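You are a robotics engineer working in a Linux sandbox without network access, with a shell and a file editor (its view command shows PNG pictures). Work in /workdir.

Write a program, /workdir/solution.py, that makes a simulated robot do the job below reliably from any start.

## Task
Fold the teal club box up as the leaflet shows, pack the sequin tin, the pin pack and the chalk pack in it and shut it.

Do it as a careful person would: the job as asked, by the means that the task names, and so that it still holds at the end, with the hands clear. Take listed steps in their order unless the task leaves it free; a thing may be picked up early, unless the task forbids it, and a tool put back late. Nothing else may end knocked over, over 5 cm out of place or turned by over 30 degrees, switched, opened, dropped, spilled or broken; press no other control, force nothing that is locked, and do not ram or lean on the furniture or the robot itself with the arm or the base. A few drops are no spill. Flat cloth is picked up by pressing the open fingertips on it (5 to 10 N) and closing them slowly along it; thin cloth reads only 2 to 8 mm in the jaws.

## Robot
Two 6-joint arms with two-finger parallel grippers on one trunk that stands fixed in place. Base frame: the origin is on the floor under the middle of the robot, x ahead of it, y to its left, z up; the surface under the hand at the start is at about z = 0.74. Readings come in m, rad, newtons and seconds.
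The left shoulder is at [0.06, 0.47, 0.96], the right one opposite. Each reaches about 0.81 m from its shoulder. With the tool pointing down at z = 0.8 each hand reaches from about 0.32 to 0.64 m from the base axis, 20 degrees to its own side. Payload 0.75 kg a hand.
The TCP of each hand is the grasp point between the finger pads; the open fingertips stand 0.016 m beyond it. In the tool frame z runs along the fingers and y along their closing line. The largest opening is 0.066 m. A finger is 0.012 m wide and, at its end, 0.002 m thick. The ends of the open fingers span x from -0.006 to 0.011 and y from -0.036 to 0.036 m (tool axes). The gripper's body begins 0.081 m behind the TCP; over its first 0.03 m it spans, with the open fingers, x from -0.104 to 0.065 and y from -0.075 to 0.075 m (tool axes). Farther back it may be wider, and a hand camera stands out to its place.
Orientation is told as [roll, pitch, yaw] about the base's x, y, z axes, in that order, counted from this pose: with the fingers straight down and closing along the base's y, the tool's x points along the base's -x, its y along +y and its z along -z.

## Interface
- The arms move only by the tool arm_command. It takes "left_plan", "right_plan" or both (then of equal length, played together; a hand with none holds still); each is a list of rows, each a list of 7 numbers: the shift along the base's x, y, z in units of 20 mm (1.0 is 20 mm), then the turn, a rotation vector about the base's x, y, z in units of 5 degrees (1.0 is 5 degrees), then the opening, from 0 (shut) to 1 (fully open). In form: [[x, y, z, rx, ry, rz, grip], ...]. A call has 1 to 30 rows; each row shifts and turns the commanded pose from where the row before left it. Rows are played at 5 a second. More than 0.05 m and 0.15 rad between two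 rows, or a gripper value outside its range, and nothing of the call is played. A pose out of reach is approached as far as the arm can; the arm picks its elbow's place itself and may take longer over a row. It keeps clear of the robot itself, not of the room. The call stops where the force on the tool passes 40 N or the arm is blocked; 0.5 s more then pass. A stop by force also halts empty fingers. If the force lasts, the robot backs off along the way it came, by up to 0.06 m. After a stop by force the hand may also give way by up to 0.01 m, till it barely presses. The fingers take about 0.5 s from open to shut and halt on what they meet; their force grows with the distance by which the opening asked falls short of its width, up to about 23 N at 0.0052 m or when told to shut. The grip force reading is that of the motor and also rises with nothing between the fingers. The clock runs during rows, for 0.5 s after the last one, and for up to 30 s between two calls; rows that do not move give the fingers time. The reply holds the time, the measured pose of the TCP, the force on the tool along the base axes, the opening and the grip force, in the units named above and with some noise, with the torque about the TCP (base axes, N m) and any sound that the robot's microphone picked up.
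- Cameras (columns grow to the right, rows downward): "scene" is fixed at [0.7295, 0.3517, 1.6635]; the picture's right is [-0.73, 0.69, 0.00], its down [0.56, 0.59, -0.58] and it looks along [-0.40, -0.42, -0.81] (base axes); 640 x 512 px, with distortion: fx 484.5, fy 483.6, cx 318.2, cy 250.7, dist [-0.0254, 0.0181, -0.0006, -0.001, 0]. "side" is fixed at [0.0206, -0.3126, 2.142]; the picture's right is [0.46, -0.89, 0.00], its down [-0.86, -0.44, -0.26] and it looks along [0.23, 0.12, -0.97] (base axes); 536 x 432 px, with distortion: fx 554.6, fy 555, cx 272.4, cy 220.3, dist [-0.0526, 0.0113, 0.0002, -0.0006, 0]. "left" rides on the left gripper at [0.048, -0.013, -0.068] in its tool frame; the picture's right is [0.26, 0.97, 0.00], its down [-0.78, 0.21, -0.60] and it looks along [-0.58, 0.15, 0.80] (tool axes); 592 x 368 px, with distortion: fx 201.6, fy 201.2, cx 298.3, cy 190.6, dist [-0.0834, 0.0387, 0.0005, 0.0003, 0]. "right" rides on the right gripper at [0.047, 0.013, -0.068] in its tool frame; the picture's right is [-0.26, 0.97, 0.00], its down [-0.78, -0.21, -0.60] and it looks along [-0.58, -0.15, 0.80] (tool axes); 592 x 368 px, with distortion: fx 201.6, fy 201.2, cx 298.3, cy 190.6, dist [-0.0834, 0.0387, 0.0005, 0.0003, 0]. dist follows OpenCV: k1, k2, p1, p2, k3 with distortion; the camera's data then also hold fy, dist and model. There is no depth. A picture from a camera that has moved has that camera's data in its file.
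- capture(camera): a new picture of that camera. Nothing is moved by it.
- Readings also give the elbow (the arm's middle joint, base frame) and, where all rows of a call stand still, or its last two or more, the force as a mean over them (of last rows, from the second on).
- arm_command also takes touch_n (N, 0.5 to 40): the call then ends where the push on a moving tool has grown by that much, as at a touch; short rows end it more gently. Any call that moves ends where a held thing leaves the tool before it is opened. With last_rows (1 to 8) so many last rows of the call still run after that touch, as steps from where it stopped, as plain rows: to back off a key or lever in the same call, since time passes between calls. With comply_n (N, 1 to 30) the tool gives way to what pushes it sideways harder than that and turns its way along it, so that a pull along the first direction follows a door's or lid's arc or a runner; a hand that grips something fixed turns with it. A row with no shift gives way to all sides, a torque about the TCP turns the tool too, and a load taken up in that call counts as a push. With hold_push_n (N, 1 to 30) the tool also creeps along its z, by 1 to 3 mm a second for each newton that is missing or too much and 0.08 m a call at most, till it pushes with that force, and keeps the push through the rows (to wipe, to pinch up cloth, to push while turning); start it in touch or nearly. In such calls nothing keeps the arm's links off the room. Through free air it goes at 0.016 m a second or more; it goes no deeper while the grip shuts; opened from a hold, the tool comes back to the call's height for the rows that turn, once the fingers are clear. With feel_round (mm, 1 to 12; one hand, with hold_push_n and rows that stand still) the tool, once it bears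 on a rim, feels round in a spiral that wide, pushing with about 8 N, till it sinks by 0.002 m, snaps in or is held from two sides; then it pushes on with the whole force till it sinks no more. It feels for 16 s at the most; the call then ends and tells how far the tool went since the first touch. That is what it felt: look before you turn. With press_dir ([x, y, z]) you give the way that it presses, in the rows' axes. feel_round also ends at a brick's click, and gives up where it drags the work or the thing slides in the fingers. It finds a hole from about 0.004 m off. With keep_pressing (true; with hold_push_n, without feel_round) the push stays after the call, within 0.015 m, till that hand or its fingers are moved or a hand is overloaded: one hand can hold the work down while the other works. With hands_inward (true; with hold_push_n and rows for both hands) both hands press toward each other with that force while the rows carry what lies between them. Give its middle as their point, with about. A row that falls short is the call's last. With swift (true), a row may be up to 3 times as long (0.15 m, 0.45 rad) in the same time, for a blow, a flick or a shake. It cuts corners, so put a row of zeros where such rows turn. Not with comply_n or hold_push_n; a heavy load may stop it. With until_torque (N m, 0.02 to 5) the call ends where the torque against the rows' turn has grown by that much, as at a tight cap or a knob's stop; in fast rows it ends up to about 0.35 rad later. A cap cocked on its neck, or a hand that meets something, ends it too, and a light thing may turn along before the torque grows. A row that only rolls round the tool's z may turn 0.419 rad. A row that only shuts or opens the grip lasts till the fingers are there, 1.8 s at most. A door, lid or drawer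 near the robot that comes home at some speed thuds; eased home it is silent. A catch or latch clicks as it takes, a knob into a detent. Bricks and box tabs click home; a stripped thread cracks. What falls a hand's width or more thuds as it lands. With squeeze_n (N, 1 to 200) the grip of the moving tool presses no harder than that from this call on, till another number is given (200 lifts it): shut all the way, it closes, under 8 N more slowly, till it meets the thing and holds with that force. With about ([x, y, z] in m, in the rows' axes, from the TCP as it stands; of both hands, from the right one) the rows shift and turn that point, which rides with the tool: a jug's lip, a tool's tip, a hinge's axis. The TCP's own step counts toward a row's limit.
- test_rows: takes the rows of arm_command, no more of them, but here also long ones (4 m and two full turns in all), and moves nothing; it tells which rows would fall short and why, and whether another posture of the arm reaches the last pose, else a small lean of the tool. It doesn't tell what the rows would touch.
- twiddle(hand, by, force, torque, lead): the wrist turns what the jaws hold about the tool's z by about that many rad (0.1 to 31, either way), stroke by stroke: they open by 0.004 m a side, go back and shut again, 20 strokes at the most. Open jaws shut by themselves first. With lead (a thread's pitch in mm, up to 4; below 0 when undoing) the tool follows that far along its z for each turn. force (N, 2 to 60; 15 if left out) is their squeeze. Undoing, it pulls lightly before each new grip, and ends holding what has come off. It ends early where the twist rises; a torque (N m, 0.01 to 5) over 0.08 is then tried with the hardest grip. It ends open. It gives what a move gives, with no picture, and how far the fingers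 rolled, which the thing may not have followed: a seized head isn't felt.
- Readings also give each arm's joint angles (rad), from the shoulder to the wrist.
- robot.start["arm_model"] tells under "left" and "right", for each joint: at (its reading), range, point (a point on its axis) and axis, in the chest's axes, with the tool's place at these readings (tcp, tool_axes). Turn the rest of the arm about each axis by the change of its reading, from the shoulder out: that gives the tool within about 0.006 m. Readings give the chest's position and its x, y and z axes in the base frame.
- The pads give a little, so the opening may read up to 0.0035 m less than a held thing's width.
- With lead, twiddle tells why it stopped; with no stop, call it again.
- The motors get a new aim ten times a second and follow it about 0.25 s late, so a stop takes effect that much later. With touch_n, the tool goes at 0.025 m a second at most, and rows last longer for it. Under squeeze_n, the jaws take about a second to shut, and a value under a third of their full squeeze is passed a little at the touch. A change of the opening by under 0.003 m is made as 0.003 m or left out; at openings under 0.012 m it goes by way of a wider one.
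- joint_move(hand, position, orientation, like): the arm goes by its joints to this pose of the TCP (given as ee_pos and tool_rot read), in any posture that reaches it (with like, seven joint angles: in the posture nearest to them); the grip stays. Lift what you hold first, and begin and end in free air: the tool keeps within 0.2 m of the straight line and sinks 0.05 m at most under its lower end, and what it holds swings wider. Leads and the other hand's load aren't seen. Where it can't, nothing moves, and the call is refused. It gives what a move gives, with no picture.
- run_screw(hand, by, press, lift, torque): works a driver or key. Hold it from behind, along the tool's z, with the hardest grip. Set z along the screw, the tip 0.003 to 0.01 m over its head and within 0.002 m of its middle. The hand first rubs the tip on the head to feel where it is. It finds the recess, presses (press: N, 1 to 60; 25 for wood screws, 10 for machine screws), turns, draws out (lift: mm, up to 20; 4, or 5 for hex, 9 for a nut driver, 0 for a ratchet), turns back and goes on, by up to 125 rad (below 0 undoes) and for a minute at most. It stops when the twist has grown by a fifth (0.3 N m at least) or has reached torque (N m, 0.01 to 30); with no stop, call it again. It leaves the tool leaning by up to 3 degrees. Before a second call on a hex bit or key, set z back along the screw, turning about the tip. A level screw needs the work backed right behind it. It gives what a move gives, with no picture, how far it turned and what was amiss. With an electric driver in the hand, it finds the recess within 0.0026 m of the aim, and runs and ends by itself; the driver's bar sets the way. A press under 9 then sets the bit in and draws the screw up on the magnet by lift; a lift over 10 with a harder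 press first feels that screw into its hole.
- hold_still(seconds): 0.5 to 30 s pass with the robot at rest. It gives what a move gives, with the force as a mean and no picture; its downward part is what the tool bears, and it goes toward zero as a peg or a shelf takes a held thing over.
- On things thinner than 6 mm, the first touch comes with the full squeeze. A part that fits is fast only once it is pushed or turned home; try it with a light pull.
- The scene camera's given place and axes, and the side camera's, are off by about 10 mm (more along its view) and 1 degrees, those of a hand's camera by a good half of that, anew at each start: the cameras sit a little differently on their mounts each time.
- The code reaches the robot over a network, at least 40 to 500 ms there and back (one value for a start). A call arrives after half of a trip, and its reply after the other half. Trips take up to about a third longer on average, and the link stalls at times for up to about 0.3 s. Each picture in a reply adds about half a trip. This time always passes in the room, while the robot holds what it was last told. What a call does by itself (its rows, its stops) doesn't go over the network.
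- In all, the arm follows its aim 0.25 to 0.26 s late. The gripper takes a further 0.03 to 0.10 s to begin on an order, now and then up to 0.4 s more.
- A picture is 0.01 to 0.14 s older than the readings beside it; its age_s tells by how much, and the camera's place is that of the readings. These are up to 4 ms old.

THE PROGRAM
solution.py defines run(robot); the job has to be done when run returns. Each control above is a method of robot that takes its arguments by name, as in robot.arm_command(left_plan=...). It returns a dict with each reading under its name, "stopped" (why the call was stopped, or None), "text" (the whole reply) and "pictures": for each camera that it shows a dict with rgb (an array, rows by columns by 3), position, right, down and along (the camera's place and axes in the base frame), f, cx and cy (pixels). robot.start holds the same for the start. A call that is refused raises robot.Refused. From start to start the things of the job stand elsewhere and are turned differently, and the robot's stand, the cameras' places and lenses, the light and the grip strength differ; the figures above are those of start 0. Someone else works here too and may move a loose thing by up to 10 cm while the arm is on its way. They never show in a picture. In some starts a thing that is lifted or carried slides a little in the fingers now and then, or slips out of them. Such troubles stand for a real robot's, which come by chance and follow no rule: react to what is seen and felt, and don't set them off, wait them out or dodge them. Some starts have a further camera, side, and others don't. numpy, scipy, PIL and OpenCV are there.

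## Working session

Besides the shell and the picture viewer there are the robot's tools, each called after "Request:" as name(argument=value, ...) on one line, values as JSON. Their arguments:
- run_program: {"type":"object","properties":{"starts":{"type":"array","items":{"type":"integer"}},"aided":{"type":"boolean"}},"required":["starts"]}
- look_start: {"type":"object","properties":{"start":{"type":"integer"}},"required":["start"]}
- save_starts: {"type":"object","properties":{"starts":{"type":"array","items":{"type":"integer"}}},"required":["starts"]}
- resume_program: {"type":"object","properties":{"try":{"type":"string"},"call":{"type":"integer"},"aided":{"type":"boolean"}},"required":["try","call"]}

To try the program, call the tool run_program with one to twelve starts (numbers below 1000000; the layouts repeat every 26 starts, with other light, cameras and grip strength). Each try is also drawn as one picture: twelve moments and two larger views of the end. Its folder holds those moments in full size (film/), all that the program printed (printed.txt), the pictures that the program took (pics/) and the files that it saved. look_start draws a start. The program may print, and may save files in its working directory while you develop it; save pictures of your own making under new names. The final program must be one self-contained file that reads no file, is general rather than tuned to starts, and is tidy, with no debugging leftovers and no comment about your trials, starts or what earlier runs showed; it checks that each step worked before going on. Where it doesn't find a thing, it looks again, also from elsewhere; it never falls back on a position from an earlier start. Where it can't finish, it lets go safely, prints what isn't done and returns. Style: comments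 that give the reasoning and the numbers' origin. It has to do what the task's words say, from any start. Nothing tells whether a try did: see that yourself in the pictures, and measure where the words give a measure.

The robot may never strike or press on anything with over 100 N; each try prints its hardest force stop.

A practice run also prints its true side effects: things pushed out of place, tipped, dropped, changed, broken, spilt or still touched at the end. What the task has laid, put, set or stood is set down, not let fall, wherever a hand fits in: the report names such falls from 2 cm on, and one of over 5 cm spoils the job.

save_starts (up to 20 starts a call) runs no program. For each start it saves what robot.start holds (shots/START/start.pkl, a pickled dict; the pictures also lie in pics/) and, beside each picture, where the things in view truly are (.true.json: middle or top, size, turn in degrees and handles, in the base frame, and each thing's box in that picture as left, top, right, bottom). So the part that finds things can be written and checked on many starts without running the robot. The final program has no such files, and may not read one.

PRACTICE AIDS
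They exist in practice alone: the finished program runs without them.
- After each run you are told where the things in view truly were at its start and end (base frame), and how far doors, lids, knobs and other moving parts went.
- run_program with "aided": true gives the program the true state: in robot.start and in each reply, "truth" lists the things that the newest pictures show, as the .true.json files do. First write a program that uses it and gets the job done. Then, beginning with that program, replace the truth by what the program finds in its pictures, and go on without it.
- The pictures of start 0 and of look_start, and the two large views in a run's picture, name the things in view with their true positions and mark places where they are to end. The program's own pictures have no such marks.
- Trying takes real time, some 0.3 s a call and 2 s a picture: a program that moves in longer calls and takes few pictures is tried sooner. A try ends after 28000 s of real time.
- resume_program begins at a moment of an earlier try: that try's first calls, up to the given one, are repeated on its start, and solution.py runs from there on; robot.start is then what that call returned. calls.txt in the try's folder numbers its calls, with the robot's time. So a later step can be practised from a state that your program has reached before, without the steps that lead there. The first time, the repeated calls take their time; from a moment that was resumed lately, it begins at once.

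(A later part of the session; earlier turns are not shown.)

Request:
run_program(starts=[1041,1043,1044,1046,1052,1053,1054,1055,1056,1057,1058,1059], aided=true)

```text
start 1041: the program ran to its end; ended at 1532 s after 605 calls; force stops 0; side effects: none; picture: runs/083_start1041/film.png
truly, at the start (base frame, m): teal club box middle [0.538, -0.198, 0.741], turned 9.0 degrees; sequin tin middle [0.42, -0.394, 0.75], turned -15.0 degrees; teal club box inside top [0.538, -0.196, 0.743], turned 9.0 degrees; pin pack middle [0.389, -0.505, 0.75], turned 89.0 degrees; chalk pack middle [0.458, 0.257, 0.749], turned -173.0 degrees; teal club box left lid wing middle [0.408, -0.006, 0.741], turned to 0.0 degrees (shut 90.0, open 0.0); teal club box lid flap middle [0.493, 0.101, 0.741], turned to 0.0 degrees (shut 90.0, open 0.0); teal club box lid middle [0.508, 0.006, 0.741], turned to 0.0 degrees (shut 90.0, open 0.0); teal club box left back ear middle [0.413, -0.11, 0.741], turned to 0.0 degrees (shut 90.0, open 0.0); teal club box back wall middle [0.522, -0.093, 0.741], turned to -0.0 degrees (shut 90.0, open 0.0); teal club box right lid wing middle [0.606, 0.024, 0.741], turned to 0.0 degrees (shut 90.0, open 0.0); teal club box left front ear middle [0.445, -0.321, 0.741], turned to -0.0 degrees (shut 90.0, open 0.0); teal club box left side middle [0.429, -0.214, 0.741], turned to 0.0 degrees (shut 90.0, open 0.0); teal club box right back ear middle [0.632, -0.078, 0.741], turned to 0.0 degrees (shut 90.0, open 0.0); teal club box front wall middle [0.554, -0.303, 0.741], turned to -0.0 degrees (shut 90.0, open 0.0); teal club box wall top middle [0.558, -0.33, 0.741], turned to -0.0 degrees (shut 90.0, open 0.0)
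truly, at the end (base frame, m): teal club box middle [0.402, -0.005, 0.741], turned 2.0 degrees; sequin tin middle [0.368, 0.015, 0.753], turned 0.0 degrees; teal club box inside top [0.402, -0.003, 0.743], turned 2.0 degrees; pin pack middle [0.435, 0.022, 0.753], turned 180.0 degrees; chalk pack middle [0.404, -0.03, 0.752], turned 2.0 degrees; white lead middle [0.48, 0.503, 0.743]; teal club box wall top middle [0.405, -0.084, 0.79], turned to 80.7 degrees (shut 90.0, open 0.0); teal club box left front ear middle [0.348, -0.085, 0.766], turned to 89.6 degrees (shut 90.0, open 0.0); teal club box front wall middle [0.405, -0.087, 0.766], turned to 89.5 degrees (shut 90.0, open 0.0); teal club box back wall middle [0.4, 0.078, 0.766], turned to 87.5 degrees (shut 90.0, open 0.0); teal club box left back ear middle [0.34, 0.071, 0.765], turned to 89.4 degrees (shut 90.0, open 0.0); teal club box inner wall middle [0.405, -0.08, 0.767], turned to 98.4 degrees (shut 90.0, open 0.0); teal club box lid flap middle [0.405, -0.075, 0.763], turned to 84.8 degrees (shut 90.0, open 0.0); teal club box right front ear middle [0.461, -0.082, 0.765], turned to 89.6 degrees (shut 90.0, open 0.0); teal club box right back ear middle [0.459, 0.075, 0.765], turned to 89.5 degrees (shut 90.0, open 0.0); teal club box lid middle [0.402, 0.002, 0.786], turned to 94.9 degrees (shut 90.0, open 0.0)
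truly, parts that move: teal club box left lid wing turns from 90 (shut) to 0 (open) degrees: 0 at the start, -0.1 to 158.2 on the way, 91.4 at the end; teal club box lid flap turns from 90 (shut) to 0 (open) degrees: 0 at the start, 0 to 116.2 on the way, 84.8 at the end; teal club box lid turns from 90 (shut) to 0 (open) degrees: 0 at the start, -1.2 to 94.9 on the way, 94.9 at the end; teal club box left back ear turns from 90 (shut) to 0 (open) degrees: 0 at the start, -38.4 to 155.4 on the way, 89.4 at the end; teal club box back wall turns from 90 (shut) to 0 (open) degrees: -0 at the start, -1 to 90.6 on the way, 87.5 at the end; teal club box right lid wing turns from 90 (shut) to 0 (open) degrees: 0 at the start, 0 to 156.3 on the way, 90.6 at the end; teal club box left front ear turns from 90 (shut) to 0 (open) degrees: -0 at the start, -38.5 to 148.1 on the way, 89.6 at the end; teal club box left side turns from 90 (shut) to 0 (open) degrees: 0 at the start, 0 to 149.1 on the way, 90 at the end
Looking again, since the fingertip slipped over the edge.
Looking again, since the fingertip slipped over the edge.

start 1043: the program ran to its end; ended at 1801 s after 728 calls; force stops 0; side effects: none; picture: runs/083_start1043/film.png
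truly, at the start (base frame, m): teal club box middle [0.417, -0.182, 0.741], turned 0.0 degrees; sequin tin middle [0.318, -0.48, 0.75], turned -141.0 degrees; teal club box inside top [0.417, -0.18, 0.743], turned 0.0 degrees; pin pack middle [0.408, -0.44, 0.75], turned 154.0 degrees; chalk pack middle [0.496, 0.279, 0.749], turned -112.0 degrees; teal club box left back ear middle [0.307, -0.076, 0.741], turned to 0.0 degrees (shut 90.0, open 0.0); teal club box left lid wing middle [0.318, 0.028, 0.741], turned to 0.0 degrees (shut 90.0, open 0.0); teal club box inner wall middle [0.417, -0.342, 0.741], turned to 0.0 degrees (shut 90.0, open 0.0); teal club box wall top middle [0.417, -0.315, 0.741], turned to -0.0 degrees (shut 90.0, open 0.0); teal club box front wall middle [0.417, -0.288, 0.741], turned to -0.0 degrees (shut 90.0, open 0.0); teal club box lid middle [0.418, 0.024, 0.741], turned to 0.0 degrees (shut 90.0, open 0.0); teal club box left front ear middle [0.306, -0.289, 0.741], turned to -0.0 degrees (shut 90.0, open 0.0); teal club box back wall middle [0.418, -0.076, 0.741], turned to -0.0 degrees (shut 90.0, open 0.0); teal club box left side middle [0.307, -0.182, 0.741], turned to 0.0 degrees (shut 90.0, open 0.0); teal club box right front ear middle [0.527, -0.29, 0.741], turned to -0.0 degrees (shut 90.0, open 0.0); teal club box lid flap middle [0.419, 0.12, 0.741], turned to 0.0 degrees (shut 90.0, open 0.0)
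truly, at the end (base frame, m): teal club box middle [0.409, -0.007, 0.741], turned 2.0 degrees; sequin tin middle [0.372, 0.011, 0.753], turned 2.0 degrees; teal club box inside top [0.409, -0.005, 0.743], turned 2.0 degrees; pin pack middle [0.438, 0.018, 0.753], turned 1.0 degrees; chalk pack middle [0.41, -0.034, 0.752], turned 2.0 degrees; white lead middle [0.43, 0.453, 0.743]; white plug middle [0.409, 0.549, 0.746], turned 0.0 degrees; white plug middle [0.451, 0.549, 0.746], turned 0.0 degrees; teal club box wall top middle [0.411, -0.085, 0.79], turned to 81.5 degrees (shut 90.0, open 0.0); teal club box left front ear middle [0.354, -0.087, 0.766], turned to 89.6 degrees (shut 90.0, open 0.0); teal club box front wall middle [0.411, -0.088, 0.766], turned to 89.5 degrees (shut 90.0, open 0.0); teal club box inner wall middle [0.411, -0.081, 0.767], turned to 97.6 degrees (shut 90.0, open 0.0); teal club box left back ear middle [0.347, 0.07, 0.766], turned to 89.4 degrees (shut 90.0, open 0.0); teal club box back wall middle [0.407, 0.076, 0.766], turned to 87.5 degrees (shut 90.0, open 0.0); teal club box lid flap middle [0.411, -0.077, 0.763], turned to 84.7 degrees (shut 90.0, open 0.0); teal club box right front ear middle [0.469, -0.083, 0.766], turned to 89.6 degrees (shut 90.0, open 0.0)
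truly, parts that move: teal club box left back ear turns from 90 (shut) to 0 (open) degrees: 0 at the start, -43 to 156.1 on the way, 89.4 at the end; teal club box left lid wing turns from 90 (shut) to 0 (open) degrees: 0 at the start, 0 to 155.3 on the way, 90.1 at the end; teal club box inner wall turns from 90 (shut) to 0 (open) degrees: 0 at the start, -0.4 to 110.5 on the way, 97.6 at the end; teal club box wall top turns from 90 (shut) to 0 (open) degrees: -0 at the start, -0 to 97.7 on the way, 81.5 at the end; teal club box front wall turns from 90 (shut) to 0 (open) degrees: -0 at the start, -0 to 94.5 on the way, 89.5 at the end; teal club box lid turns from 90 (shut) to 0 (open) degrees: 0 at the start, -4.8 to 94.9 on the way, 94.9 at the end; teal club box left front ear turns from 90 (shut) to 0 (open) degrees: -0 at the start, -43.1 to 145.9 on the way, 89.6 at the end; teal club box back wall turns from 90 (shut) to 0 (open) degrees: -0 at the start, -0.7 to 90.6 on the way, 87.5 at the end

start 1044: the program ran to its end; ended at 1681 s after 589 calls; force stops 0; side effects: none; picture: runs/083_start1044/film.png
truly, at the start (base frame, m): teal club box middle [0.447, -0.112, 0.741], turned 143.0 degrees; sequin tin middle [0.521, -0.375, 0.75], turned -26.0 degrees; teal club box inside top [0.446, -0.113, 0.743], turned 143.0 degrees; pin pack middle [0.369, -0.485, 0.75], turned 110.0 degrees; chalk pack middle [0.461, 0.226, 0.749], turned -76.0 degrees; teal club box left lid wing middle [0.4, -0.339, 0.741], turned to 0.0 degrees (shut 90.0, open 0.0); teal club box right side middle [0.359, -0.045, 0.741], turned to 0.0 degrees (shut 90.0, open 0.0); teal club box right front ear middle [0.424, 0.041, 0.741], turned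 to -0.0 degrees (shut 90.0, open 0.0); teal club box left back ear middle [0.471, -0.262, 0.741], turned to 0.0 degrees (shut 90.0, open 0.0); teal club box lid middle [0.322, -0.276, 0.741], turned to 0.0 degrees (shut 90.0, open 0.0); teal club box lid flap middle [0.264, -0.352, 0.741], turned to 0.0 degrees (shut 90.0, open 0.0); teal club box back wall middle [0.383, -0.196, 0.741], turned to -0.0 degrees (shut 90.0, open 0.0); teal club box right back ear middle [0.295, -0.129, 0.741], turned to 0.0 degrees (shut 90.0, open 0.0); teal club box front wall middle [0.511, -0.027, 0.741], turned to -0.0 degrees (shut 90.0, open 0.0); teal club box wall top middle [0.527, -0.006, 0.741], turned to -0.0 degrees (shut 90.0, open 0.0); teal club box inner wall middle [0.544, 0.016, 0.741], turned to 0.0 degrees (shut 90.0, open 0.0)
truly, at the end (base frame, m): teal club box middle [0.401, 0.002, 0.741], turned 178.0 degrees; sequin tin middle [0.364, -0.021, 0.753], turned 0.0 degrees; teal club box inside top [0.4, 0.001, 0.743], turned 178.0 degrees; pin pack middle [0.434, -0.026, 0.753], turned 178.0 degrees; chalk pack middle [0.397, 0.03, 0.752], turned -2.0 degrees; white lead middle [0.38, 0.503, 0.743]; white plug middle [0.359, 0.599, 0.746], turned 0.0 degrees; white plug middle [0.401, 0.599, 0.746], turned 0.0 degrees; teal club box wall top middle [0.404, 0.081, 0.79], turned to 81.1 degrees (shut 90.0, open 0.0); teal club box right front ear middle [0.347, 0.083, 0.765], turned to 89.6 degrees (shut 90.0, open 0.0); teal club box front wall middle [0.404, 0.084, 0.766], turned to 89.5 degrees (shut 90.0, open 0.0); teal club box back wall middle [0.397, -0.08, 0.766], turned to 87.5 degrees (shut 90.0, open 0.0); teal club box right back ear middle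 [0.338, -0.074, 0.765], turned to 89.5 degrees (shut 90.0, open 0.0); teal club box inner wall middle [0.404, 0.077, 0.767], turned to 98.0 degrees (shut 90.0, open 0.0); teal club box lid flap middle [0.403, 0.072, 0.763], turned to 84.8 degrees (shut 90.0, open 0.0); teal club box left back ear middle [0.457, -0.078, 0.766], turned to 89.6 degrees (shut 90.0, open 0.0)
truly, parts that move: teal club box left lid wing turns from 90 (shut) to 0 (open) degrees: 0 at the start, 0 to 159.1 on the way, 92.8 at the end; teal club box right side turns from 90 (shut) to 0 (open) degrees: 0 at the start, 0 to 152.1 on the way, 91.3 at the end; teal club box right front ear turns from 90 (shut) to 0 (open) degrees: -0 at the start, -50 to 141.8 on the way, 89.6 at the end; teal club box left back ear turns from 90 (shut) to 0 (open) degrees: 0 at the start, -35 to 156 on the way, 89.6 at the end; teal club box lid turns from 90 (shut) to 0 (open) degrees: 0 at the start, -0.9 to 94.9 on the way, 94.9 at the end; teal club box lid flap turns from 90 (shut) to 0 (open) degrees: 0 at the start, 0 to 121.4 on the way, 84.8 at the end; teal club box back wall turns from 90 (shut) to 0 (open) degrees: -0 at the start, -0.2 to 90.6 on the way, 87.5 at the end; teal club box right back ear turns from 90 (shut) to 0 (open) degrees: 0 at the start, -50 to 159.5 on the way, 89.5 at the end

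start 1046: the program ran to its end; ended at 1648 s after 577 calls; force stops 0; side effects: none; picture: runs/083_start1046/film.png
truly, at the start (base frame, m): teal club box middle [0.354, -0.23, 0.741], turned 9.0 degrees; sequin tin middle [0.244, -0.599, 0.75], turned -111.0 degrees; teal club box inside top [0.354, -0.229, 0.743], turned 9.0 degrees; pin pack middle [0.48, -0.476, 0.75], turned -53.0 degrees; chalk pack middle [0.343, 0.277, 0.749], turned -100.0 degrees; teal club box lid middle [0.321, -0.027, 0.741], turned to 0.0 degrees (shut 90.0, open 0.0); teal club box left lid wing middle [0.221, -0.04, 0.741], turned to 0.0 degrees (shut 90.0, open 0.0); teal club box back wall middle [0.337, -0.126, 0.741], turned to -0.0 degrees (shut 90.0, open 0.0); teal club box left back ear middle [0.228, -0.144, 0.741], turned to 0.0 degrees (shut 90.0, open 0.0); teal club box lid flap middle [0.305, 0.068, 0.741], turned to 0.0 degrees (shut 90.0, open 0.0); teal club box right lid wing middle [0.42, -0.007, 0.741], turned to 0.0 degrees (shut 90.0, open 0.0); teal club box right back ear middle [0.446, -0.108, 0.741], turned to 0.0 degrees (shut 90.0, open 0.0); teal club box left side middle [0.245, -0.248, 0.741], turned to 0.0 degrees (shut 90.0, open 0.0); teal club box left front ear middle [0.263, -0.354, 0.741], turned to -0.0 degrees (shut 90.0, open 0.0); teal club box right side middle [0.464, -0.212, 0.741], turned to 0.0 degrees (shut 90.0, open 0.0); teal club box inner wall middle [0.381, -0.388, 0.741], turned to 0.0 degrees (shut 90.0, open 0.0)
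truly, at the end (base frame, m): teal club box middle [0.401, -0.004, 0.741], turned 1.0 degrees; sequin tin middle [0.36, 0.015, 0.753], turned 42.0 degrees; teal club box inside top [0.401, -0.002, 0.743], turned 1.0 degrees; pin pack middle [0.43, 0.022, 0.753], turned -1.0 degrees; chalk pack middle [0.404, -0.03, 0.752], turned -180.0 degrees; white lead middle [0.33, 0.453, 0.743]; white plug middle [0.351, 0.549, 0.746], turned 0.0 degrees; white plug middle [0.309, 0.549, 0.746], turned 0.0 degrees; teal club box wall top middle [0.402, -0.082, 0.79], turned to 80.1 degrees (shut 90.0, open 0.0); teal club box left front ear middle [0.345, -0.083, 0.765], turned to 89.6 degrees (shut 90.0, open 0.0); teal club box front wall middle [0.403, -0.086, 0.766], turned to 89.5 degrees (shut 90.0, open 0.0); teal club box inner wall middle [0.402, -0.078, 0.767], turned to 98.9 degrees (shut 90.0, open 0.0); teal club box left back ear middle [0.34, 0.073, 0.765], turned to 89.4 degrees (shut 90.0, open 0.0); teal club box back wall middle [0.399, 0.079, 0.766], turned to 87.5 degrees (shut 90.0, open 0.0); teal club box lid flap middle [0.402, -0.074, 0.763], turned to 84.8 degrees (shut 90.0, open 0.0); teal club box right front ear middle [0.46, -0.081, 0.766], turned to 89.6 degrees (shut 90.0, open 0.0)
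truly, parts that move: teal club box lid turns from 90 (shut) to 0 (open) degrees: 0 at the start, -1 to 94.9 on the way, 94.9 at the end; teal club box left lid wing turns from 90 (shut) to 0 (open) degrees: 0 at the start, 0 to 153.9 on the way, 89.6 at the end; teal club box back wall turns from 90 (shut) to 0 (open) degrees: -0 at the start, -0.9 to 90.7 on the way, 87.5 at the end; teal club box left back ear turns from 90 (shut) to 0 (open) degrees: 0 at the start, -47.6 to 169.3 on the way, 89.4 at the end; teal club box lid flap turns from 90 (shut) to 0 (open) degrees: 0 at the start, 0 to 119.2 on the way, 84.8 at the end; teal club box right lid wing turns from 90 (shut) to 0 (open) degrees: 0 at the start, 0 to 159.2 on the way, 92.7 at the end; teal club box right back ear turns from 90 (shut) to 0 (open) degrees: 0 at the start, -42.6 to 162.5 on the way, 89.4 at the end; teal club box left side turns from 90 (shut) to 0 (open) degrees: 0 at the start, 0 to 151.4 on the way, 90.1 at the end

start 1052: the program ran to its end; ended at 1757 s after 576 calls; force stops 0; side effects: none; picture: runs/083_start1052/film.png
truly, at the start (base frame, m): teal club box middle [0.361, -0.132, 0.741], turned 23.0 degrees; sequin tin middle [0.287, -0.431, 0.75], turned 0.0 degrees; teal club box inside top [0.36, -0.131, 0.743], turned 23.0 degrees; pin pack middle [0.585, -0.394, 0.75], turned 94.0 degrees; chalk pack middle [0.422, 0.32, 0.749], turned -76.0 degrees; teal club box back wall middle [0.32, -0.035, 0.741], turned to -0.0 degrees (shut 90.0, open 0.0); teal club box right back ear middle [0.422, 0.008, 0.741], turned to 0.0 degrees (shut 90.0, open 0.0); teal club box lid middle [0.281, 0.058, 0.741], turned to -0.0 degrees (shut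 90.0, open 0.0); teal club box right lid wing middle [0.372, 0.1, 0.741], turned to 0.0 degrees (shut 90.0, open 0.0); teal club box right side middle [0.463, -0.089, 0.741], turned to 0.0 degrees (shut 90.0, open 0.0); teal club box left back ear middle [0.218, -0.078, 0.741], turned to 0.0 degrees (shut 90.0, open 0.0); teal club box left lid wing middle [0.187, 0.021, 0.741], turned to 0.0 degrees (shut 90.0, open 0.0); teal club box lid flap middle [0.243, 0.146, 0.741], turned to 0.0 degrees (shut 90.0, open 0.0); teal club box left side middle [0.259, -0.175, 0.741], turned to 0.0 degrees (shut 90.0, open 0.0); teal club box inner wall middle [0.423, -0.28, 0.741], turned to -0.0 degrees (shut 90.0, open 0.0); teal club box front wall middle [0.402, -0.23, 0.741], turned to -0.0 degrees (shut 90.0, open 0.0)
truly, at the end (base frame, m): teal club box middle [0.404, -0.007, 0.741], turned 3.0 degrees; sequin tin middle [0.366, 0.009, 0.753], turned -177.0 degrees; teal club box inside top [0.404, -0.005, 0.743], turned 3.0 degrees; pin pack middle [0.438, 0.02, 0.753], turned 2.0 degrees; chalk pack middle [0.404, -0.036, 0.752], turned 3.0 degrees; white lead middle [0.38, 0.503, 0.743]; teal club box wall top middle [0.408, -0.086, 0.79], turned to 80.8 degrees (shut 90.0, open 0.0); teal club box left front ear middle [0.351, -0.088, 0.765], turned to 89.6 degrees (shut 90.0, open 0.0); teal club box front wall middle [0.408, -0.089, 0.766], turned to 89.5 degrees (shut 90.0, open 0.0); teal club box back wall middle [0.401, 0.075, 0.766], turned to 87.6 degrees (shut 90.0, open 0.0); teal club box inner wall middle [0.408, -0.082, 0.767], turned to 98.2 degrees (shut 90.0, open 0.0); teal club box left back ear middle [0.342, 0.069, 0.765], turned to 89.5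 degrees (shut 90.0, open 0.0); teal club box lid flap middle [0.408, -0.077, 0.763], turned to 84.8 degrees (shut 90.0, open 0.0); teal club box right front ear middle [0.465, -0.083, 0.766], turned to 89.6 degrees (shut 90.0, open 0.0); teal club box right back ear middle [0.46, 0.074, 0.765], turned to 89.4 degrees (shut 90.0, open 0.0); teal club box left side middle [0.319, -0.011, 0.766], turned to 91.4 degrees (shut 90.0, open 0.0)
truly, parts that move: teal club box back wall turns from 90 (shut) to 0 (open) degrees: -0 at the start, -0.9 to 90.6 on the way, 87.6 at the end; teal club box right back ear turns from 90 (shut) to 0 (open) degrees: 0 at the start, -34.2 to 164.6 on the way, 89.4 at the end; teal club box lid turns from 90 (shut) to 0 (open) degrees: -0 at the start, -1 to 94.9 on the way, 94.9 at the end; teal club box right lid wing turns from 90 (shut) to 0 (open) degrees: 0 at the start, 0 to 161 on the way, 94 at the end; teal club box right side turns from 90 (shut) to 0 (open) degrees: 0 at the start, 0 to 148.1 on the way, 89.9 at the end; teal club box left back ear turns from 90 (shut) to 0 (open) degrees: 0 at the start, -53.1 to 157.9 on the way, 89.5 at the end; teal club box left lid wing turns from 90 (shut) to 0 (open) degrees: 0 at the start, 0 to 156.1 on the way, 91.4 at the end; teal club box lid flap turns from 90 (shut) to 0 (open) degrees: 0 at the start, 0 to 120.9 on the way, 84.8 at the end

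start 1053: the program ran to its end; ended at 1687 s after 574 calls; force stops 1, the hardest at 50 N; side effects: none; picture: runs/083_start1053/film.png
truly, at the start (base frame, m): teal club box middle [0.409, -0.166, 0.741], turned -15.0 degrees; sequin tin middle [0.433, -0.484, 0.75], turned 124.0 degrees; teal club box inside top [0.41, -0.164, 0.743], turned -15.0 degrees; pin pack middle [0.588, -0.447, 0.75], turned 36.0 degrees; chalk pack middle [0.288, 0.23, 0.749], turned 117.0 degrees; teal club box left lid wing middle [0.365, 0.062, 0.741], turned to 0.0 degrees (shut 90.0, open 0.0); teal club box left back ear middle [0.329, -0.036, 0.741], turned to 0.0 degrees (shut 90.0, open 0.0); teal club box lid middle [0.462, 0.034, 0.741], turned to 0.0 degrees (shut 90.0, open 0.0); teal club box back wall middle [0.436, -0.064, 0.741], turned to -0.0 degrees (shut 90.0, open 0.0); teal club box lid flap middle [0.486, 0.126, 0.741], turned to 0.0 degrees (shut 90.0, open 0.0); teal club box left side middle [0.302, -0.138, 0.741], turned to 0.0 degrees (shut 90.0, open 0.0); teal club box inner wall middle [0.369, -0.321, 0.741], turned to 0.0 degrees (shut 90.0, open 0.0); teal club box right lid wing middle [0.559, 0.011, 0.741], turned to 0.0 degrees (shut 90.0, open 0.0); teal club box wall top middle [0.375, -0.295, 0.741], turned to -0.0 degrees (shut 90.0, open 0.0); teal club box right back ear middle [0.543, -0.092, 0.741], turned to 0.0 degrees (shut 90.0, open 0.0); teal club box front wall middle [0.382, -0.268, 0.741], turned to -0.0 degrees (shut 90.0, open 0.0)
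truly, at the end (base frame, m): teal club box middle [0.424, -0.131, 0.741], turned 4.0 degrees; sequin tin middle [0.433, -0.484, 0.75], turned 124.0 degrees; teal club box inside top [0.424, -0.129, 0.743], turned 4.0 degrees; pin pack middle [0.588, -0.447, 0.75], turned 36.0 degrees; chalk pack middle [0.364, 0.338, 0.749], turned 179.0 degrees; teal club box lid flap middle [0.404, 0.134, 0.841], turned to 67.9 degrees (shut 90.0, open 0.0); teal club box right side middle [0.511, -0.125, 0.766], turned to 89.9 degrees (shut 90.0, open 0.0); teal club box wall top middle [0.43, -0.209, 0.79], turned to 80.6 degrees (shut 90.0, open 0.0); teal club box right back ear middle [0.478, -0.052, 0.766], turned to 97.6 degrees (shut 90.0, open 0.0); teal club box left lid wing middle [0.328, 0.054, 0.81], turned to 90.2 degrees (shut 90.0, open 0.0); teal club box right front ear middle [0.488, -0.205, 0.766], turned to 89.6 degrees (shut 90.0, open 0.0); teal club box inner wall middle [0.43, -0.206, 0.767], turned to 98.4 degrees (shut 90.0, open 0.0); teal club box front wall middle [0.431, -0.213, 0.766], turned to 89.5 degrees (shut 90.0, open 0.0); teal club box lid middle [0.41, 0.064, 0.792], turned to -1.1 degrees (shut 90.0, open 0.0); teal club box right lid wing middle [0.491, 0.066, 0.81], turned to 93.8 degrees (shut 90.0, open 0.0); teal club box back wall middle [0.417, -0.028, 0.751], turned to 24.4 degrees (shut 90.0, open 0.0)
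truly, parts that move: teal club box left lid wing turns from 90 (shut) to 0 (open) degrees: 0 at the start, 0 to 154.4 on the way, 90.2 at the end; teal club box left back ear turns from 90 (shut) to 0 (open) degrees: 0 at the start, -46.1 to 162 on the way, 91.2 at the end; teal club box lid turns from 90 (shut) to 0 (open) degrees: 0 at the start, -10.5 to 6.3 on the way, -1.1 at the end; teal club box back wall turns from 90 (shut) to 0 (open) degrees: -0 at the start, -0.9 to 62 on the way, 24.4 at the end; teal club box lid flap turns from 90 (shut) to 0 (open) degrees: 0 at the start, 0 to 117.9 on the way, 67.9 at the end; teal club box left side turns from 90 (shut) to 0 (open) degrees: 0 at the start, 0 to 151 on the way, 89.9 at the end; teal club box inner wall turns from 90 (shut) to 0 (open) degrees: 0 at the start, 0 to 110.3 on the way, 98.4 at the end; teal club box right lid wing turns from 90 (shut) to 0 (open) degrees: 0 at the start, 0 to 160.4 on the way, 93.8 at the end
Looking again, since the left hand was stopped.
Looking again, since the right hand was stopped.

start 1054: the program ran to its end; ended at 1392 s after 545 calls; force stops 0; side effects: none; picture: runs/083_start1054/film.png
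truly, at the start (base frame, m): teal club box middle [0.382, -0.096, 0.741], turned 35.0 degrees; sequin tin middle [0.339, -0.393, 0.75], turned -114.0 degrees; teal club box inside top [0.381, -0.095, 0.743], turned 35.0 degrees; pin pack middle [0.393, -0.5, 0.75], turned -18.0 degrees; chalk pack middle [0.284, 0.257, 0.749], turned -58.0 degrees; teal club box back wall middle [0.321, -0.01, 0.741], turned to -0.0 degrees (shut 90.0, open 0.0); teal club box lid middle [0.262, 0.072, 0.741], turned to -0.0 degrees (shut 90.0, open 0.0); teal club box left back ear middle [0.231, -0.075, 0.741], turned to 0.0 degrees (shut 90.0, open 0.0); teal club box left lid wing middle [0.179, 0.016, 0.741], turned to 0.0 degrees (shut 90.0, open 0.0); teal club box right back ear middle [0.411, 0.054, 0.741], turned to 0.0 degrees (shut 90.0, open 0.0); teal club box right lid wing middle [0.342, 0.133, 0.741], turned to 0.0 degrees (shut 90.0, open 0.0); teal club box lid flap middle [0.207, 0.15, 0.741], turned to 0.0 degrees (shut 90.0, open 0.0); teal club box left side middle [0.292, -0.16, 0.741], turned to 0.0 degrees (shut 90.0, open 0.0); teal club box left front ear middle [0.354, -0.248, 0.741], turned to -0.0 degrees (shut 90.0, open 0.0); teal club box right side middle [0.472, -0.032, 0.741], turned to -0.0 degrees (shut 90.0, open 0.0); teal club box inner wall middle [0.475, -0.227, 0.741], turned to -0.0 degrees (shut 90.0, open 0.0)
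truly, at the end (base frame, m): teal club box middle [0.396, 0.006, 0.741], turned 3.0 degrees; sequin tin middle [0.358, 0.023, 0.753], turned 3.0 degrees; teal club box inside top [0.396, 0.008, 0.743], turned 3.0 degrees; chalk pack middle [0.395, -0.021, 0.752], turned 4.0 degrees; white lead middle [0.38, 0.503, 0.743]; teal club box wall top middle [0.401, -0.072, 0.79], turned to 80.5 degrees (shut 90.0, open 0.0); teal club box left front ear middle [0.343, -0.075, 0.766], turned to 89.6 degrees (shut 90.0, open 0.0); teal club box front wall middle [0.401, -0.075, 0.766], turned to 89.5 degrees (shut 90.0, open 0.0); teal club box left back ear middle [0.332, 0.081, 0.765], turned to 89.4 degrees (shut 90.0, open 0.0); teal club box back wall middle [0.391, 0.089, 0.766], turned to 87.5 degrees (shut 90.0, open 0.0); teal club box inner wall middle [0.4, -0.068, 0.767], turned to 98.5 degrees (shut 90.0, open 0.0); teal club box lid flap middle [0.4, -0.064, 0.763], turned to 84.8 degrees (shut 90.0, open 0.0); teal club box right front ear middle [0.458, -0.069, 0.766], turned to 89.6 degrees (shut 90.0, open 0.0); teal club box right back ear middle [0.451, 0.088, 0.766], turned to 89.4 degrees (shut 90.0, open 0.0); teal club box lid middle [0.396, 0.013, 0.786], turned to 94.9 degrees (shut 90.0, open 0.0); teal club box left side middle [0.31, 0.001, 0.766], turned to 89.9 degrees (shut 90.0, open 0.0)
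truly, parts that move: teal club box back wall turns from 90 (shut) to 0 (open) degrees: -0 at the start, -0.8 to 90.6 on the way, 87.5 at the end; teal club box lid turns from 90 (shut) to 0 (open) degrees: -0 at the start, -0.8 to 94.9 on the way, 94.9 at the end; teal club box left back ear turns from 90 (shut) to 0 (open) degrees: 0 at the start, -41.8 to 157.3 on the way, 89.4 at the end; teal club box left lid wing turns from 90 (shut) to 0 (open) degrees: 0 at the start, 0 to 156.6 on the way, 91.1 at the end; teal club box right back ear turns from 90 (shut) to 0 (open) degrees: 0 at the start, -36 to 166 on the way, 89.4 at the end; teal club box right lid wing turns from 90 (shut) to 0 (open) degrees: 0 at the start, 0 to 158.7 on the way, 92.1 at the end; teal club box lid flap turns from 90 (shut) to 0 (open) degrees: 0 at the start, 0 to 116.6 on the way, 84.8 at the end; teal club box left side turns from 90 (shut) to 0 (open) degrees: 0 at the start, 0 to 149.9 on the way, 89.9 at the end

start 1055: the program ran to its end; ended at 1414 s after 504 calls; force stops 0; side effects: none; picture: runs/083_start1055/film.png
truly, at the start (base frame, m): teal club box middle [0.43, -0.2, 0.741], turned 52.0 degrees; sequin tin middle [0.306, -0.406, 0.75], turned 41.0 degrees; teal club box inside top [0.429, -0.199, 0.743], turned 52.0 degrees; pin pack middle [0.401, -0.48, 0.75], turned 50.0 degrees; chalk pack middle [0.473, 0.245, 0.749], turned 72.0 degrees; teal club box right lid wing middle [0.329, 0.008, 0.741], turned to 0.0 degrees (shut 90.0, open 0.0); teal club box lid middle [0.268, -0.072, 0.741], turned to -0.0 degrees (shut 90.0, open 0.0); teal club box lid flap middle [0.193, -0.012, 0.741], turned to 0.0 degrees (shut 90.0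, open 0.0); teal club box back wall middle [0.347, -0.135, 0.741], turned to -0.0 degrees (shut 90.0, open 0.0); teal club box right back ear middle [0.416, -0.049, 0.741], turned to 0.0 degrees (shut 90.0, open 0.0); teal club box left lid wing middle [0.203, -0.149, 0.741], turned to 0.0 degrees (shut 90.0, open 0.0); teal club box left back ear middle [0.279, -0.221, 0.741], turned to 0.0 degrees (shut 90.0, open 0.0); teal club box left side middle [0.361, -0.287, 0.741], turned to 0.0 degrees (shut 90.0, open 0.0); teal club box left front ear middle [0.445, -0.354, 0.741], turned to -0.0 degrees (shut 90.0, open 0.0); teal club box right side middle [0.499, -0.114, 0.741], turned to -0.0 degrees (shut 90.0, open 0.0); teal club box front wall middle [0.513, -0.266, 0.741], turned to -0.0 degrees (shut 90.0, open 0.0)
truly, at the end (base frame, m): teal club box middle [0.42, -0.121, 0.741], turned 5.0 degrees; sequin tin middle [0.306, -0.406, 0.75], turned 41.0 degrees; teal club box inside top [0.419, -0.12, 0.743], turned 5.0 degrees; pin pack middle [0.401, -0.48, 0.75], turned 50.0 degrees; chalk pack middle [0.506, 0.324, 0.749], turned -150.0 degrees; teal club box lid flap middle [0.394, 0.146, 0.836], turned to 67.4 degrees (shut 90.0, open 0.0); teal club box right side middle [0.506, -0.113, 0.766], turned to 89.9 degrees (shut 90.0, open 0.0); teal club box wall top middle [0.427, -0.2, 0.79], turned to 80.8 degrees (shut 90.0, open 0.0); teal club box right back ear middle [0.472, -0.04, 0.766], turned to 94.7 degrees (shut 90.0, open 0.0); teal club box right front ear middle [0.484, -0.194, 0.766], turned to 89.6 degrees (shut 90.0, open 0.0); teal club box left lid wing middle [0.32, 0.063, 0.807], turned to 91.0 degrees (shut 90.0, open 0.0);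 teal club box inner wall middle [0.427, -0.196, 0.767], turned to 98.2 degrees (shut 90.0, open 0.0); teal club box front wall middle [0.427, -0.203, 0.766], turned to 89.5 degrees (shut 90.0, open 0.0); teal club box lid middle [0.401, 0.075, 0.788], turned to -1.1 degrees (shut 90.0, open 0.0); teal club box left back ear middle [0.353, -0.048, 0.765], turned to 88.4 degrees (shut 90.0, open 0.0); teal club box back wall middle [0.41, -0.018, 0.751], turned to 22.8 degrees (shut 90.0, open 0.0)
truly, parts that move: teal club box right lid wing turns from 90 (shut) to 0 (open) degrees: 0 at the start, 0 to 158 on the way, 92.3 at the end; teal club box lid turns from 90 (shut) to 0 (open) degrees: -0 at the start, -8.4 to 6.8 on the way, -1.1 at the end; teal club box lid flap turns from 90 (shut) to 0 (open) degrees: 0 at the start, 0 to 116.9 on the way, 67.4 at the end; teal club box back wall turns from 90 (shut) to 0 (open) degrees: -0 at the start, -0.8 to 59.3 on the way, 22.8 at the end; teal club box right back ear turns from 90 (shut) to 0 (open) degrees: 0 at the start, -38.9 to 167.7 on the way, 94.7 at the end; teal club box left lid wing turns from 90 (shut) to 0 (open) degrees: 0 at the start, 0 to 156.1 on the way, 91 at the end; teal club box left back ear turns from 90 (shut) to 0 (open) degrees: 0 at the start, -42.2 to 157.1 on the way, 88.4 at the end; teal club box left side turns from 90 (shut) to 0 (open) degrees: 0 at the start, 0 to 150 on the way, 89.9 at the end

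start 1056: the program ran to its end; ended at 1652 s after 613 calls; force stops 0; side effects: none; picture: runs/083_start1056/film.png
truly, at the start (base frame, m): teal club box middle [0.437, -0.161, 0.741], turned -4.0 degrees; sequin tin middle [0.456, -0.418, 0.75], turned 27.0 degrees; teal club box inside top [0.437, -0.16, 0.743], turned -4.0 degrees; pin pack middle [0.637, -0.31, 0.75], turned -154.0 degrees; chalk pack middle [0.588, 0.22, 0.749], turned -140.0 degrees; teal club box left lid wing middle [0.353, 0.055, 0.741], turned to 0.0 degrees (shut 90.0, open 0.0); teal club box left back ear middle [0.335, -0.048, 0.741], turned to 0.0 degrees (shut 90.0, open 0.0); teal club box lid middle [0.453, 0.044, 0.741], turned to 0.0 degrees (shut 90.0, open 0.0); teal club box back wall middle [0.445, -0.056, 0.741], turned to -0.0 degrees (shut 90.0, open 0.0); teal club box lid flap middle [0.46, 0.14, 0.741], turned to 0.0 degrees (shut 90.0, open 0.0); teal club box left side middle [0.327, -0.153, 0.741], turned to 0.0 degrees (shut 90.0, open 0.0); teal club box right lid wing middle [0.553, 0.04, 0.741], turned to 0.0 degrees (shut 90.0, open 0.0); teal club box right back ear middle [0.555, -0.065, 0.741], turned to 0.0 degrees (shut 90.0, open 0.0); teal club box left front ear middle [0.319, -0.26, 0.741], turned to -0.0 degrees (shut 90.0, open 0.0); teal club box inner wall middle [0.425, -0.321, 0.741], turned to 0.0 degrees (shut 90.0, open 0.0); teal club box wall top middle [0.427, -0.294, 0.741], turned to -0.0 degrees (shut 90.0, open 0.0)
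truly, at the end (base frame, m): teal club box middle [0.402, -0.005, 0.741], turned 2.0 degrees; sequin tin middle [0.361, 0.016, 0.753], turned -179.0 degrees; teal club box inside top [0.402, -0.003, 0.743], turned 2.0 degrees; pin pack middle [0.441, 0.021, 0.753], turned -178.0 degrees; chalk pack middle [0.403, -0.033, 0.752], turned -178.0 degrees; white lead middle [0.48, 0.503, 0.743]; teal club box wall top middle [0.405, -0.083, 0.79], turned to 81.3 degrees (shut 90.0, open 0.0); teal club box left front ear middle [0.348, -0.085, 0.765], turned to 89.6 degrees (shut 90.0, open 0.0); teal club box front wall middle [0.405, -0.086, 0.766], turned to 89.5 degrees (shut 90.0, open 0.0); teal club box inner wall middle [0.405, -0.079, 0.767], turned to 97.7 degrees (shut 90.0, open 0.0); teal club box lid flap middle [0.405, -0.075, 0.763], turned to 84.8 degrees (shut 90.0, open 0.0); teal club box left back ear middle [0.34, 0.072, 0.765], turned to 89.4 degrees (shut 90.0, open 0.0); teal club box back wall middle [0.4, 0.078, 0.766], turned to 87.5 degrees (shut 90.0, open 0.0); teal club box right front ear middle [0.462, -0.081, 0.766], turned to 89.6 degrees (shut 90.0, open 0.0); teal club box right back ear middle [0.459, 0.076, 0.765], turned to 89.4 degrees (shut 90.0, open 0.0); teal club box left side middle [0.316, -0.007, 0.766], turned to 90.1 degrees (shut 90.0, open 0.0)
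truly, parts that move: teal club box left lid wing turns from 90 (shut) to 0 (open) degrees: 0 at the start, -0.6 to 153.1 on the way, 89.2 at the end; teal club box left back ear turns from 90 (shut) to 0 (open) degrees: 0 at the start, -46.7 to 158.4 on the way, 89.4 at the end; teal club box lid turns from 90 (shut) to 0 (open) degrees: 0 at the start, -0.9 to 94.9 on the way, 94.9 at the end; teal club box back wall turns from 90 (shut) to 0 (open) degrees: -0 at the start, -0.6 to 90.6 on the way, 87.5 at the end; teal club box lid flap turns from 90 (shut) to 0 (open) degrees: 0 at the start, 0 to 121.9 on the way, 84.8 at the end; teal club box left side turns from 90 (shut) to 0 (open) degrees: 0 at the start, 0 to 151.2 on the way, 90.1 at the end; teal club box right lid wing turns from 90 (shut) to 0 (open) degrees: 0 at the start, 0 to 158.4 on the way, 92.2 at the end; teal club box right back ear turns from 90 (shut) to 0 (open) degrees: 0 at the start, -39.6 to 170.6 on the way, 89.4 at the end
Looking again, since the fingertip slipped over the edge.
Looking again, since the fingertip slipped over the edge.

start 1057: the program ran to its end; ended at 1981 s after 693 calls; force stops 1, the hardest at 40 N; side effects: none; picture: runs/083_start1057/film.png
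truly, at the start (base frame, m): teal club box middle [0.478, -0.173, 0.741], turned 28.0 degrees; sequin tin middle [0.408, -0.541, 0.75], turned 129.0 degrees; teal club box inside top [0.477, -0.171, 0.743], turned 28.0 degrees; pin pack middle [0.579, -0.518, 0.75], turned -174.0 degrees; chalk pack middle [0.451, 0.25, 0.749], turned -149.0 degrees; teal club box left lid wing middle [0.292, -0.034, 0.741], turned to 0.0 degrees (shut 90.0, open 0.0); teal club box lid middle [0.382, 0.01, 0.741], turned to -0.0 degrees (shut 90.0, open 0.0); teal club box lid flap middle [0.337, 0.095, 0.741], turned to 0.0 degrees (shut 90.0, open 0.0); teal club box left back ear middle [0.331, -0.131, 0.741], turned to 0.0 degrees (shut 90.0, open 0.0); teal club box left front ear middle [0.43, -0.319, 0.741], turned to -0.0 degrees (shut 90.0, open 0.0); teal club box back wall middle [0.429, -0.079, 0.741], turned to -0.0 degrees (shut 90.0, open 0.0); teal club box right lid wing middle [0.469, 0.059, 0.741], turned to 0.0 degrees (shut 90.0, open 0.0); teal club box inner wall middle [0.553, -0.315, 0.741], turned to 0.0 degrees (shut 90.0, open 0.0); teal club box wall top middle [0.54, -0.291, 0.741], turned to -0.0 degrees (shut 90.0, open 0.0); teal club box front wall middle [0.527, -0.266, 0.741], turned to -0.0 degrees (shut 90.0, open 0.0); teal club box left side middle [0.38, -0.224, 0.741], turned to 0.0 degrees (shut 90.0, open 0.0)
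truly, at the end (base frame, m): teal club box middle [0.396, -0.003, 0.741], turned 3.0 degrees; teal club box inside top [0.396, -0.001, 0.743], turned 3.0 degrees; pin pack middle [0.431, 0.022, 0.753], turned -177.0 degrees; chalk pack middle [0.401, -0.032, 0.752], turned -177.0 degrees; white lead middle [0.48, 0.503, 0.743]; white plug middle [0.459, 0.599, 0.746], turned 0.0 degrees; teal club box wall top middle [0.4, -0.081, 0.79], turned to 80.6 degrees (shut 90.0, open 0.0); teal club box left front ear middle [0.343, -0.084, 0.765], turned to 89.6 degrees (shut 90.0, open 0.0); teal club box front wall middle [0.4, -0.085, 0.766], turned to 89.5 degrees (shut 90.0, open 0.0); teal club box inner wall middle [0.4, -0.077, 0.767], turned to 98.4 degrees (shut 90.0, open 0.0); teal club box back wall middle [0.392, 0.08, 0.766], turned to 87.5 degrees (shut 90.0, open 0.0); teal club box left back ear middle [0.333, 0.073, 0.765], turned to 89.4 degrees (shut 90.0, open 0.0); teal club box lid flap middle [0.4, -0.073, 0.763], turned to 84.8 degrees (shut 90.0, open 0.0); teal club box right front ear middle [0.457, -0.078, 0.765], turned to 89.6 degrees (shut 90.0, open 0.0); teal club box right back ear middle [0.451, 0.078, 0.765], turned to 89.5 degrees (shut 90.0, open 0.0); teal club box left side middle [0.31, -0.007, 0.766], turned to 90.1 degrees (shut 90.0, open 0.0)
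truly, parts that move: teal club box left lid wing turns from 90 (shut) to 0 (open) degrees: 0 at the start, -0.4 to 156.2 on the way, 91.3 at the end; teal club box lid turns from 90 (shut) to 0 (open) degrees: -0 at the start, -5.5 to 94.9 on the way, 94.9 at the end; teal club box lid flap turns from 90 (shut) to 0 (open) degrees: 0 at the start, 0 to 120.1 on the way, 84.8 at the end; teal club box left back ear turns from 90 (shut) to 0 (open) degrees: 0 at the start, -45.7 to 158.1 on the way, 89.4 at the end; teal club box left front ear turns from 90 (shut) to 0 (open) degrees: -0 at the start, -45.8 to 137.9 on the way, 89.6 at the end; teal club box back wall turns from 90 (shut) to 0 (open) degrees: -0 at the start, -0.6 to 90.6 on the way, 87.5 at the end; teal club box right lid wing turns from 90 (shut) to 0 (open) degrees: 0 at the start, 0 to 161 on the way, 94 at the end; teal club box inner wall turns from 90 (shut) to 0 (open) degrees: 0 at the start, -0.9 to 110.6 on the way, 98.4 at the end
Looking again, since the fingertip slipped over the edge.
Looking again, since the right hand was stopped.
Looking again, since the fingertip slipped over the edge.
Looking again, since the sequin tin is not gripped across its width.

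start 1058: the program ran to its end; ended at 1527 s after 527 calls; force stops 0; side effects: none; picture: runs/083_start1058/film.png
truly, at the start (base frame, m): teal club box middle [0.384, -0.129, 0.741], turned -34.0 degrees; sequin tin middle [0.358, -0.469, 0.75], turned 83.0 degrees; teal club box inside top [0.385, -0.128, 0.743], turned -34.0 degrees; pin pack middle [0.577, -0.511, 0.75], turned 0.0 degrees; chalk pack middle [0.432, 0.224, 0.749], turned 64.0 degrees; teal club box left side middle [0.293, -0.067, 0.741], turned to 0.0 degrees (shut 90.0, open 0.0); teal club box left back ear middle [0.353, 0.02, 0.741], turned to 0.0 degrees (shut 90.0, open 0.0); teal club box left front ear middle [0.232, -0.156, 0.741], turned to -0.0 degrees (shut 90.0, open 0.0); teal club box back wall middle [0.444, -0.042, 0.741], turned to -0.0 degrees (shut 90.0, open 0.0); teal club box left lid wing middle [0.42, 0.1, 0.741], turned to 0.0 degrees (shut 90.0, open 0.0); teal club box front wall middle [0.325, -0.217, 0.741], turned to -0.0 degrees (shut 90.0, open 0.0); teal club box lid middle [0.501, 0.041, 0.741], turned to 0.0 degrees (shut 90.0, open 0.0); teal club box wall top middle [0.309, -0.239, 0.741], turned to -0.0 degrees (shut 90.0, open 0.0); teal club box inner wall middle [0.294, -0.262, 0.741], turned to 0.0 degrees (shut 90.0, open 0.0); teal club box right front ear middle [0.415, -0.281, 0.741], turned to -0.0 degrees (shut 90.0, open 0.0); teal club box right side middle [0.476, -0.192, 0.741], turned to 0.0 degrees (shut 90.0, open 0.0)
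truly, at the end (base frame, m): teal club box middle [0.421, -0.127, 0.741], turned 4.0 degrees; sequin tin middle [0.358, -0.469, 0.75], turned 83.0 degrees; teal club box inside top [0.421, -0.126, 0.743], turned 4.0 degrees; pin pack middle [0.577, -0.511, 0.75], turned 0.0 degrees; chalk pack middle [0.565, 0.318, 0.749], turned -150.0 degrees; teal club box lid flap middle [0.404, 0.139, 0.839], turned to 69.2 degrees (shut 90.0, open 0.0); teal club box left lid wing middle [0.327, 0.059, 0.808], turned to 90.1 degrees (shut 90.0, open 0.0); teal club box lid middle [0.408, 0.069, 0.79], turned to -1.0 degrees (shut 90.0, open 0.0); teal club box right lid wing middle [0.49, 0.07, 0.808], turned to 91.8 degrees (shut 90.0, open 0.0); teal club box left back ear middle [0.357, -0.053, 0.765], turned to 88.7 degrees (shut 90.0, open 0.0); teal club box back wall middle [0.415, -0.024, 0.751], turned to 23.5 degrees (shut 90.0, open 0.0); teal club box right back ear middle [0.476, -0.045, 0.766], turned to 90.0 degrees (shut 90.0, open 0.0); teal club box wall top middle [0.427, -0.206, 0.79], turned to 80.0 degrees (shut 90.0, open 0.0); teal club box left side middle [0.335, -0.133, 0.766], turned to 89.9 degrees (shut 90.0, open 0.0); teal club box inner wall middle [0.426, -0.202, 0.767], turned to 99.0 degrees (shut 90.0, open 0.0); teal club box left front ear middle [0.37, -0.209, 0.766], turned to 89.6 degrees (shut 90.0, open 0.0)
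truly, parts that move: teal club box left side turns from 90 (shut) to 0 (open) degrees: 0 at the start, 0 to 150.4 on the way, 89.9 at the end; teal club box left back ear turns from 90 (shut) to 0 (open) degrees: 0 at the start, -43.8 to 157.1 on the way, 88.7 at the end; teal club box left front ear turns from 90 (shut) to 0 (open) degrees: -0 at the start, -43.9 to 143.8 on the way, 89.6 at the end; teal club box back wall turns from 90 (shut) to 0 (open) degrees: -0 at the start, -1.1 to 61 on the way, 23.5 at the end; teal club box left lid wing turns from 90 (shut) to 0 (open) degrees: 0 at the start, 0 to 154.3 on the way, 90.1 at the end; teal club box front wall turns from 90 (shut) to 0 (open) degrees: -0 at the start, -0 to 90.5 on the way, 89.5 at the end; teal club box lid turns from 90 (shut) to 0 (open) degrees: 0 at the start, -7.7 to 6.9 on the way, -1 at the end; teal club box wall top turns from 90 (shut) to 0 (open) degrees: -0 at the start, -0 to 97.5 on the way, 80 at the end
Looking again, since the fingertip slipped over the edge.

start 1059: the program ran to its end; ended at 1601 s after 581 calls; force stops 0; side effects: none; picture: runs/083_start1059/film.png
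truly, at the start (base frame, m): teal club box middle [0.452, -0.049, 0.741], turned -152.0 degrees; sequin tin middle [0.41, -0.432, 0.75], turned 52.0 degrees; teal club box inside top [0.453, -0.051, 0.743], turned -152.0 degrees; pin pack middle [0.37, -0.29, 0.75], turned -133.0 degrees; chalk pack middle [0.614, 0.24, 0.749], turned 87.0 degrees; teal club box right front ear middle [0.304, -0.006, 0.741], turned to -0.0 degrees (shut 90.0, open 0.0); teal club box inner wall middle [0.376, 0.092, 0.741], turned to 0.0 degrees (shut 90.0, open 0.0); teal club box wall top middle [0.389, 0.068, 0.741], turned to -0.0 degrees (shut 90.0, open 0.0); teal club box front wall middle [0.402, 0.044, 0.741], turned to -0.0 degrees (shut 90.0, open 0.0); teal club box right lid wing middle [0.462, -0.281, 0.741], turned to 0.0 degrees (shut 90.0, open 0.0); teal club box right side middle [0.354, -0.101, 0.741], turned to 0.0 degrees (shut 90.0, open 0.0); teal club box right back ear middle [0.404, -0.194, 0.741], turned to 0.0 degrees (shut 90.0, open 0.0); teal club box left front ear middle [0.499, 0.098, 0.741], turned to -0.0 degrees (shut 90.0, open 0.0); teal club box lid middle [0.549, -0.231, 0.741], turned to 0.0 degrees (shut 90.0, open 0.0); teal club box lid flap middle [0.594, -0.316, 0.741], turned to 0.0 degrees (shut 90.0, open 0.0); teal club box back wall middle [0.502, -0.142, 0.741], turned to -0.0 degrees (shut 90.0, open 0.0)
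truly, at the end (base frame, m): teal club box middle [0.409, 0.0, 0.741], turned 175.0 degrees; sequin tin middle [0.364, -0.018, 0.753], turned 176.0 degrees; teal club box inside top [0.409, -0.002, 0.743], turned 175.0 degrees; pin pack middle [0.44, -0.027, 0.753], turned -5.0 degrees; chalk pack middle [0.409, 0.031, 0.752], turned 176.0 degrees; white lead middle [0.43, 0.453, 0.743]; teal club box wall top middle [0.415, 0.078, 0.79], turned to 80.2 degrees (shut 90.0, open 0.0); teal club box right front ear middle [0.358, 0.083, 0.766], turned to 89.6 degrees (shut 90.0, open 0.0); teal club box front wall middle [0.415, 0.081, 0.766], turned to 89.5 degrees (shut 90.0, open 0.0); teal club box inner wall middle [0.415, 0.074, 0.767], turned to 98.8 degrees (shut 90.0, open 0.0); teal club box back wall middle [0.402, -0.082, 0.766], turned to 87.5 degrees (shut 90.0, open 0.0); teal club box right back ear middle [0.343, -0.074, 0.765], turned to 89.4 degrees (shut 90.0, open 0.0); teal club box lid flap middle [0.415, 0.07, 0.763], turned to 84.8 degrees (shut 90.0, open 0.0); teal club box left front ear middle [0.472, 0.073, 0.766], turned to 89.6 degrees (shut 90.0, open 0.0); teal club box left back ear middle [0.462, -0.083, 0.766], turned to 89.4 degrees (shut 90.0, open 0.0); teal club box right side middle [0.323, 0.007, 0.766], turned to 90.0 degrees (shut 90.0, open 0.0)
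truly, parts that move: teal club box right front ear turns from 90 (shut) to 0 (open) degrees: -0 at the start, -41.9 to 147.4 on the way, 89.6 at the end; teal club box inner wall turns from 90 (shut) to 0 (open) degrees: 0 at the start, -0.7 to 110.8 on the way, 98.8 at the end; teal club box wall top turns from 90 (shut) to 0 (open) degrees: -0 at the start, -0 to 97.9 on the way, 80.2 at the end; teal club box front wall turns from 90 (shut) to 0 (open) degrees: -0 at the start, -0 to 95.5 on the way, 89.5 at the end; teal club box right lid wing turns from 90 (shut) to 0 (open) degrees: 0 at the start, 0 to 155 on the way, 90.3 at the end; teal club box right side turns from 90 (shut) to 0 (open) degrees: 0 at the start, 0 to 149.9 on the way, 90 at the end; teal club box right back ear turns from 90 (shut) to 0 (open) degrees: 0 at the start, -41.9 to 161 on the way, 89.4 at the end; teal club box left front ear turns from 90 (shut) to 0 (open) degrees: -0 at the start, -38.6 to 137.5 on the way, 89.6 at the end
Looking again, since the chalk pack is not gripped across its width.
```

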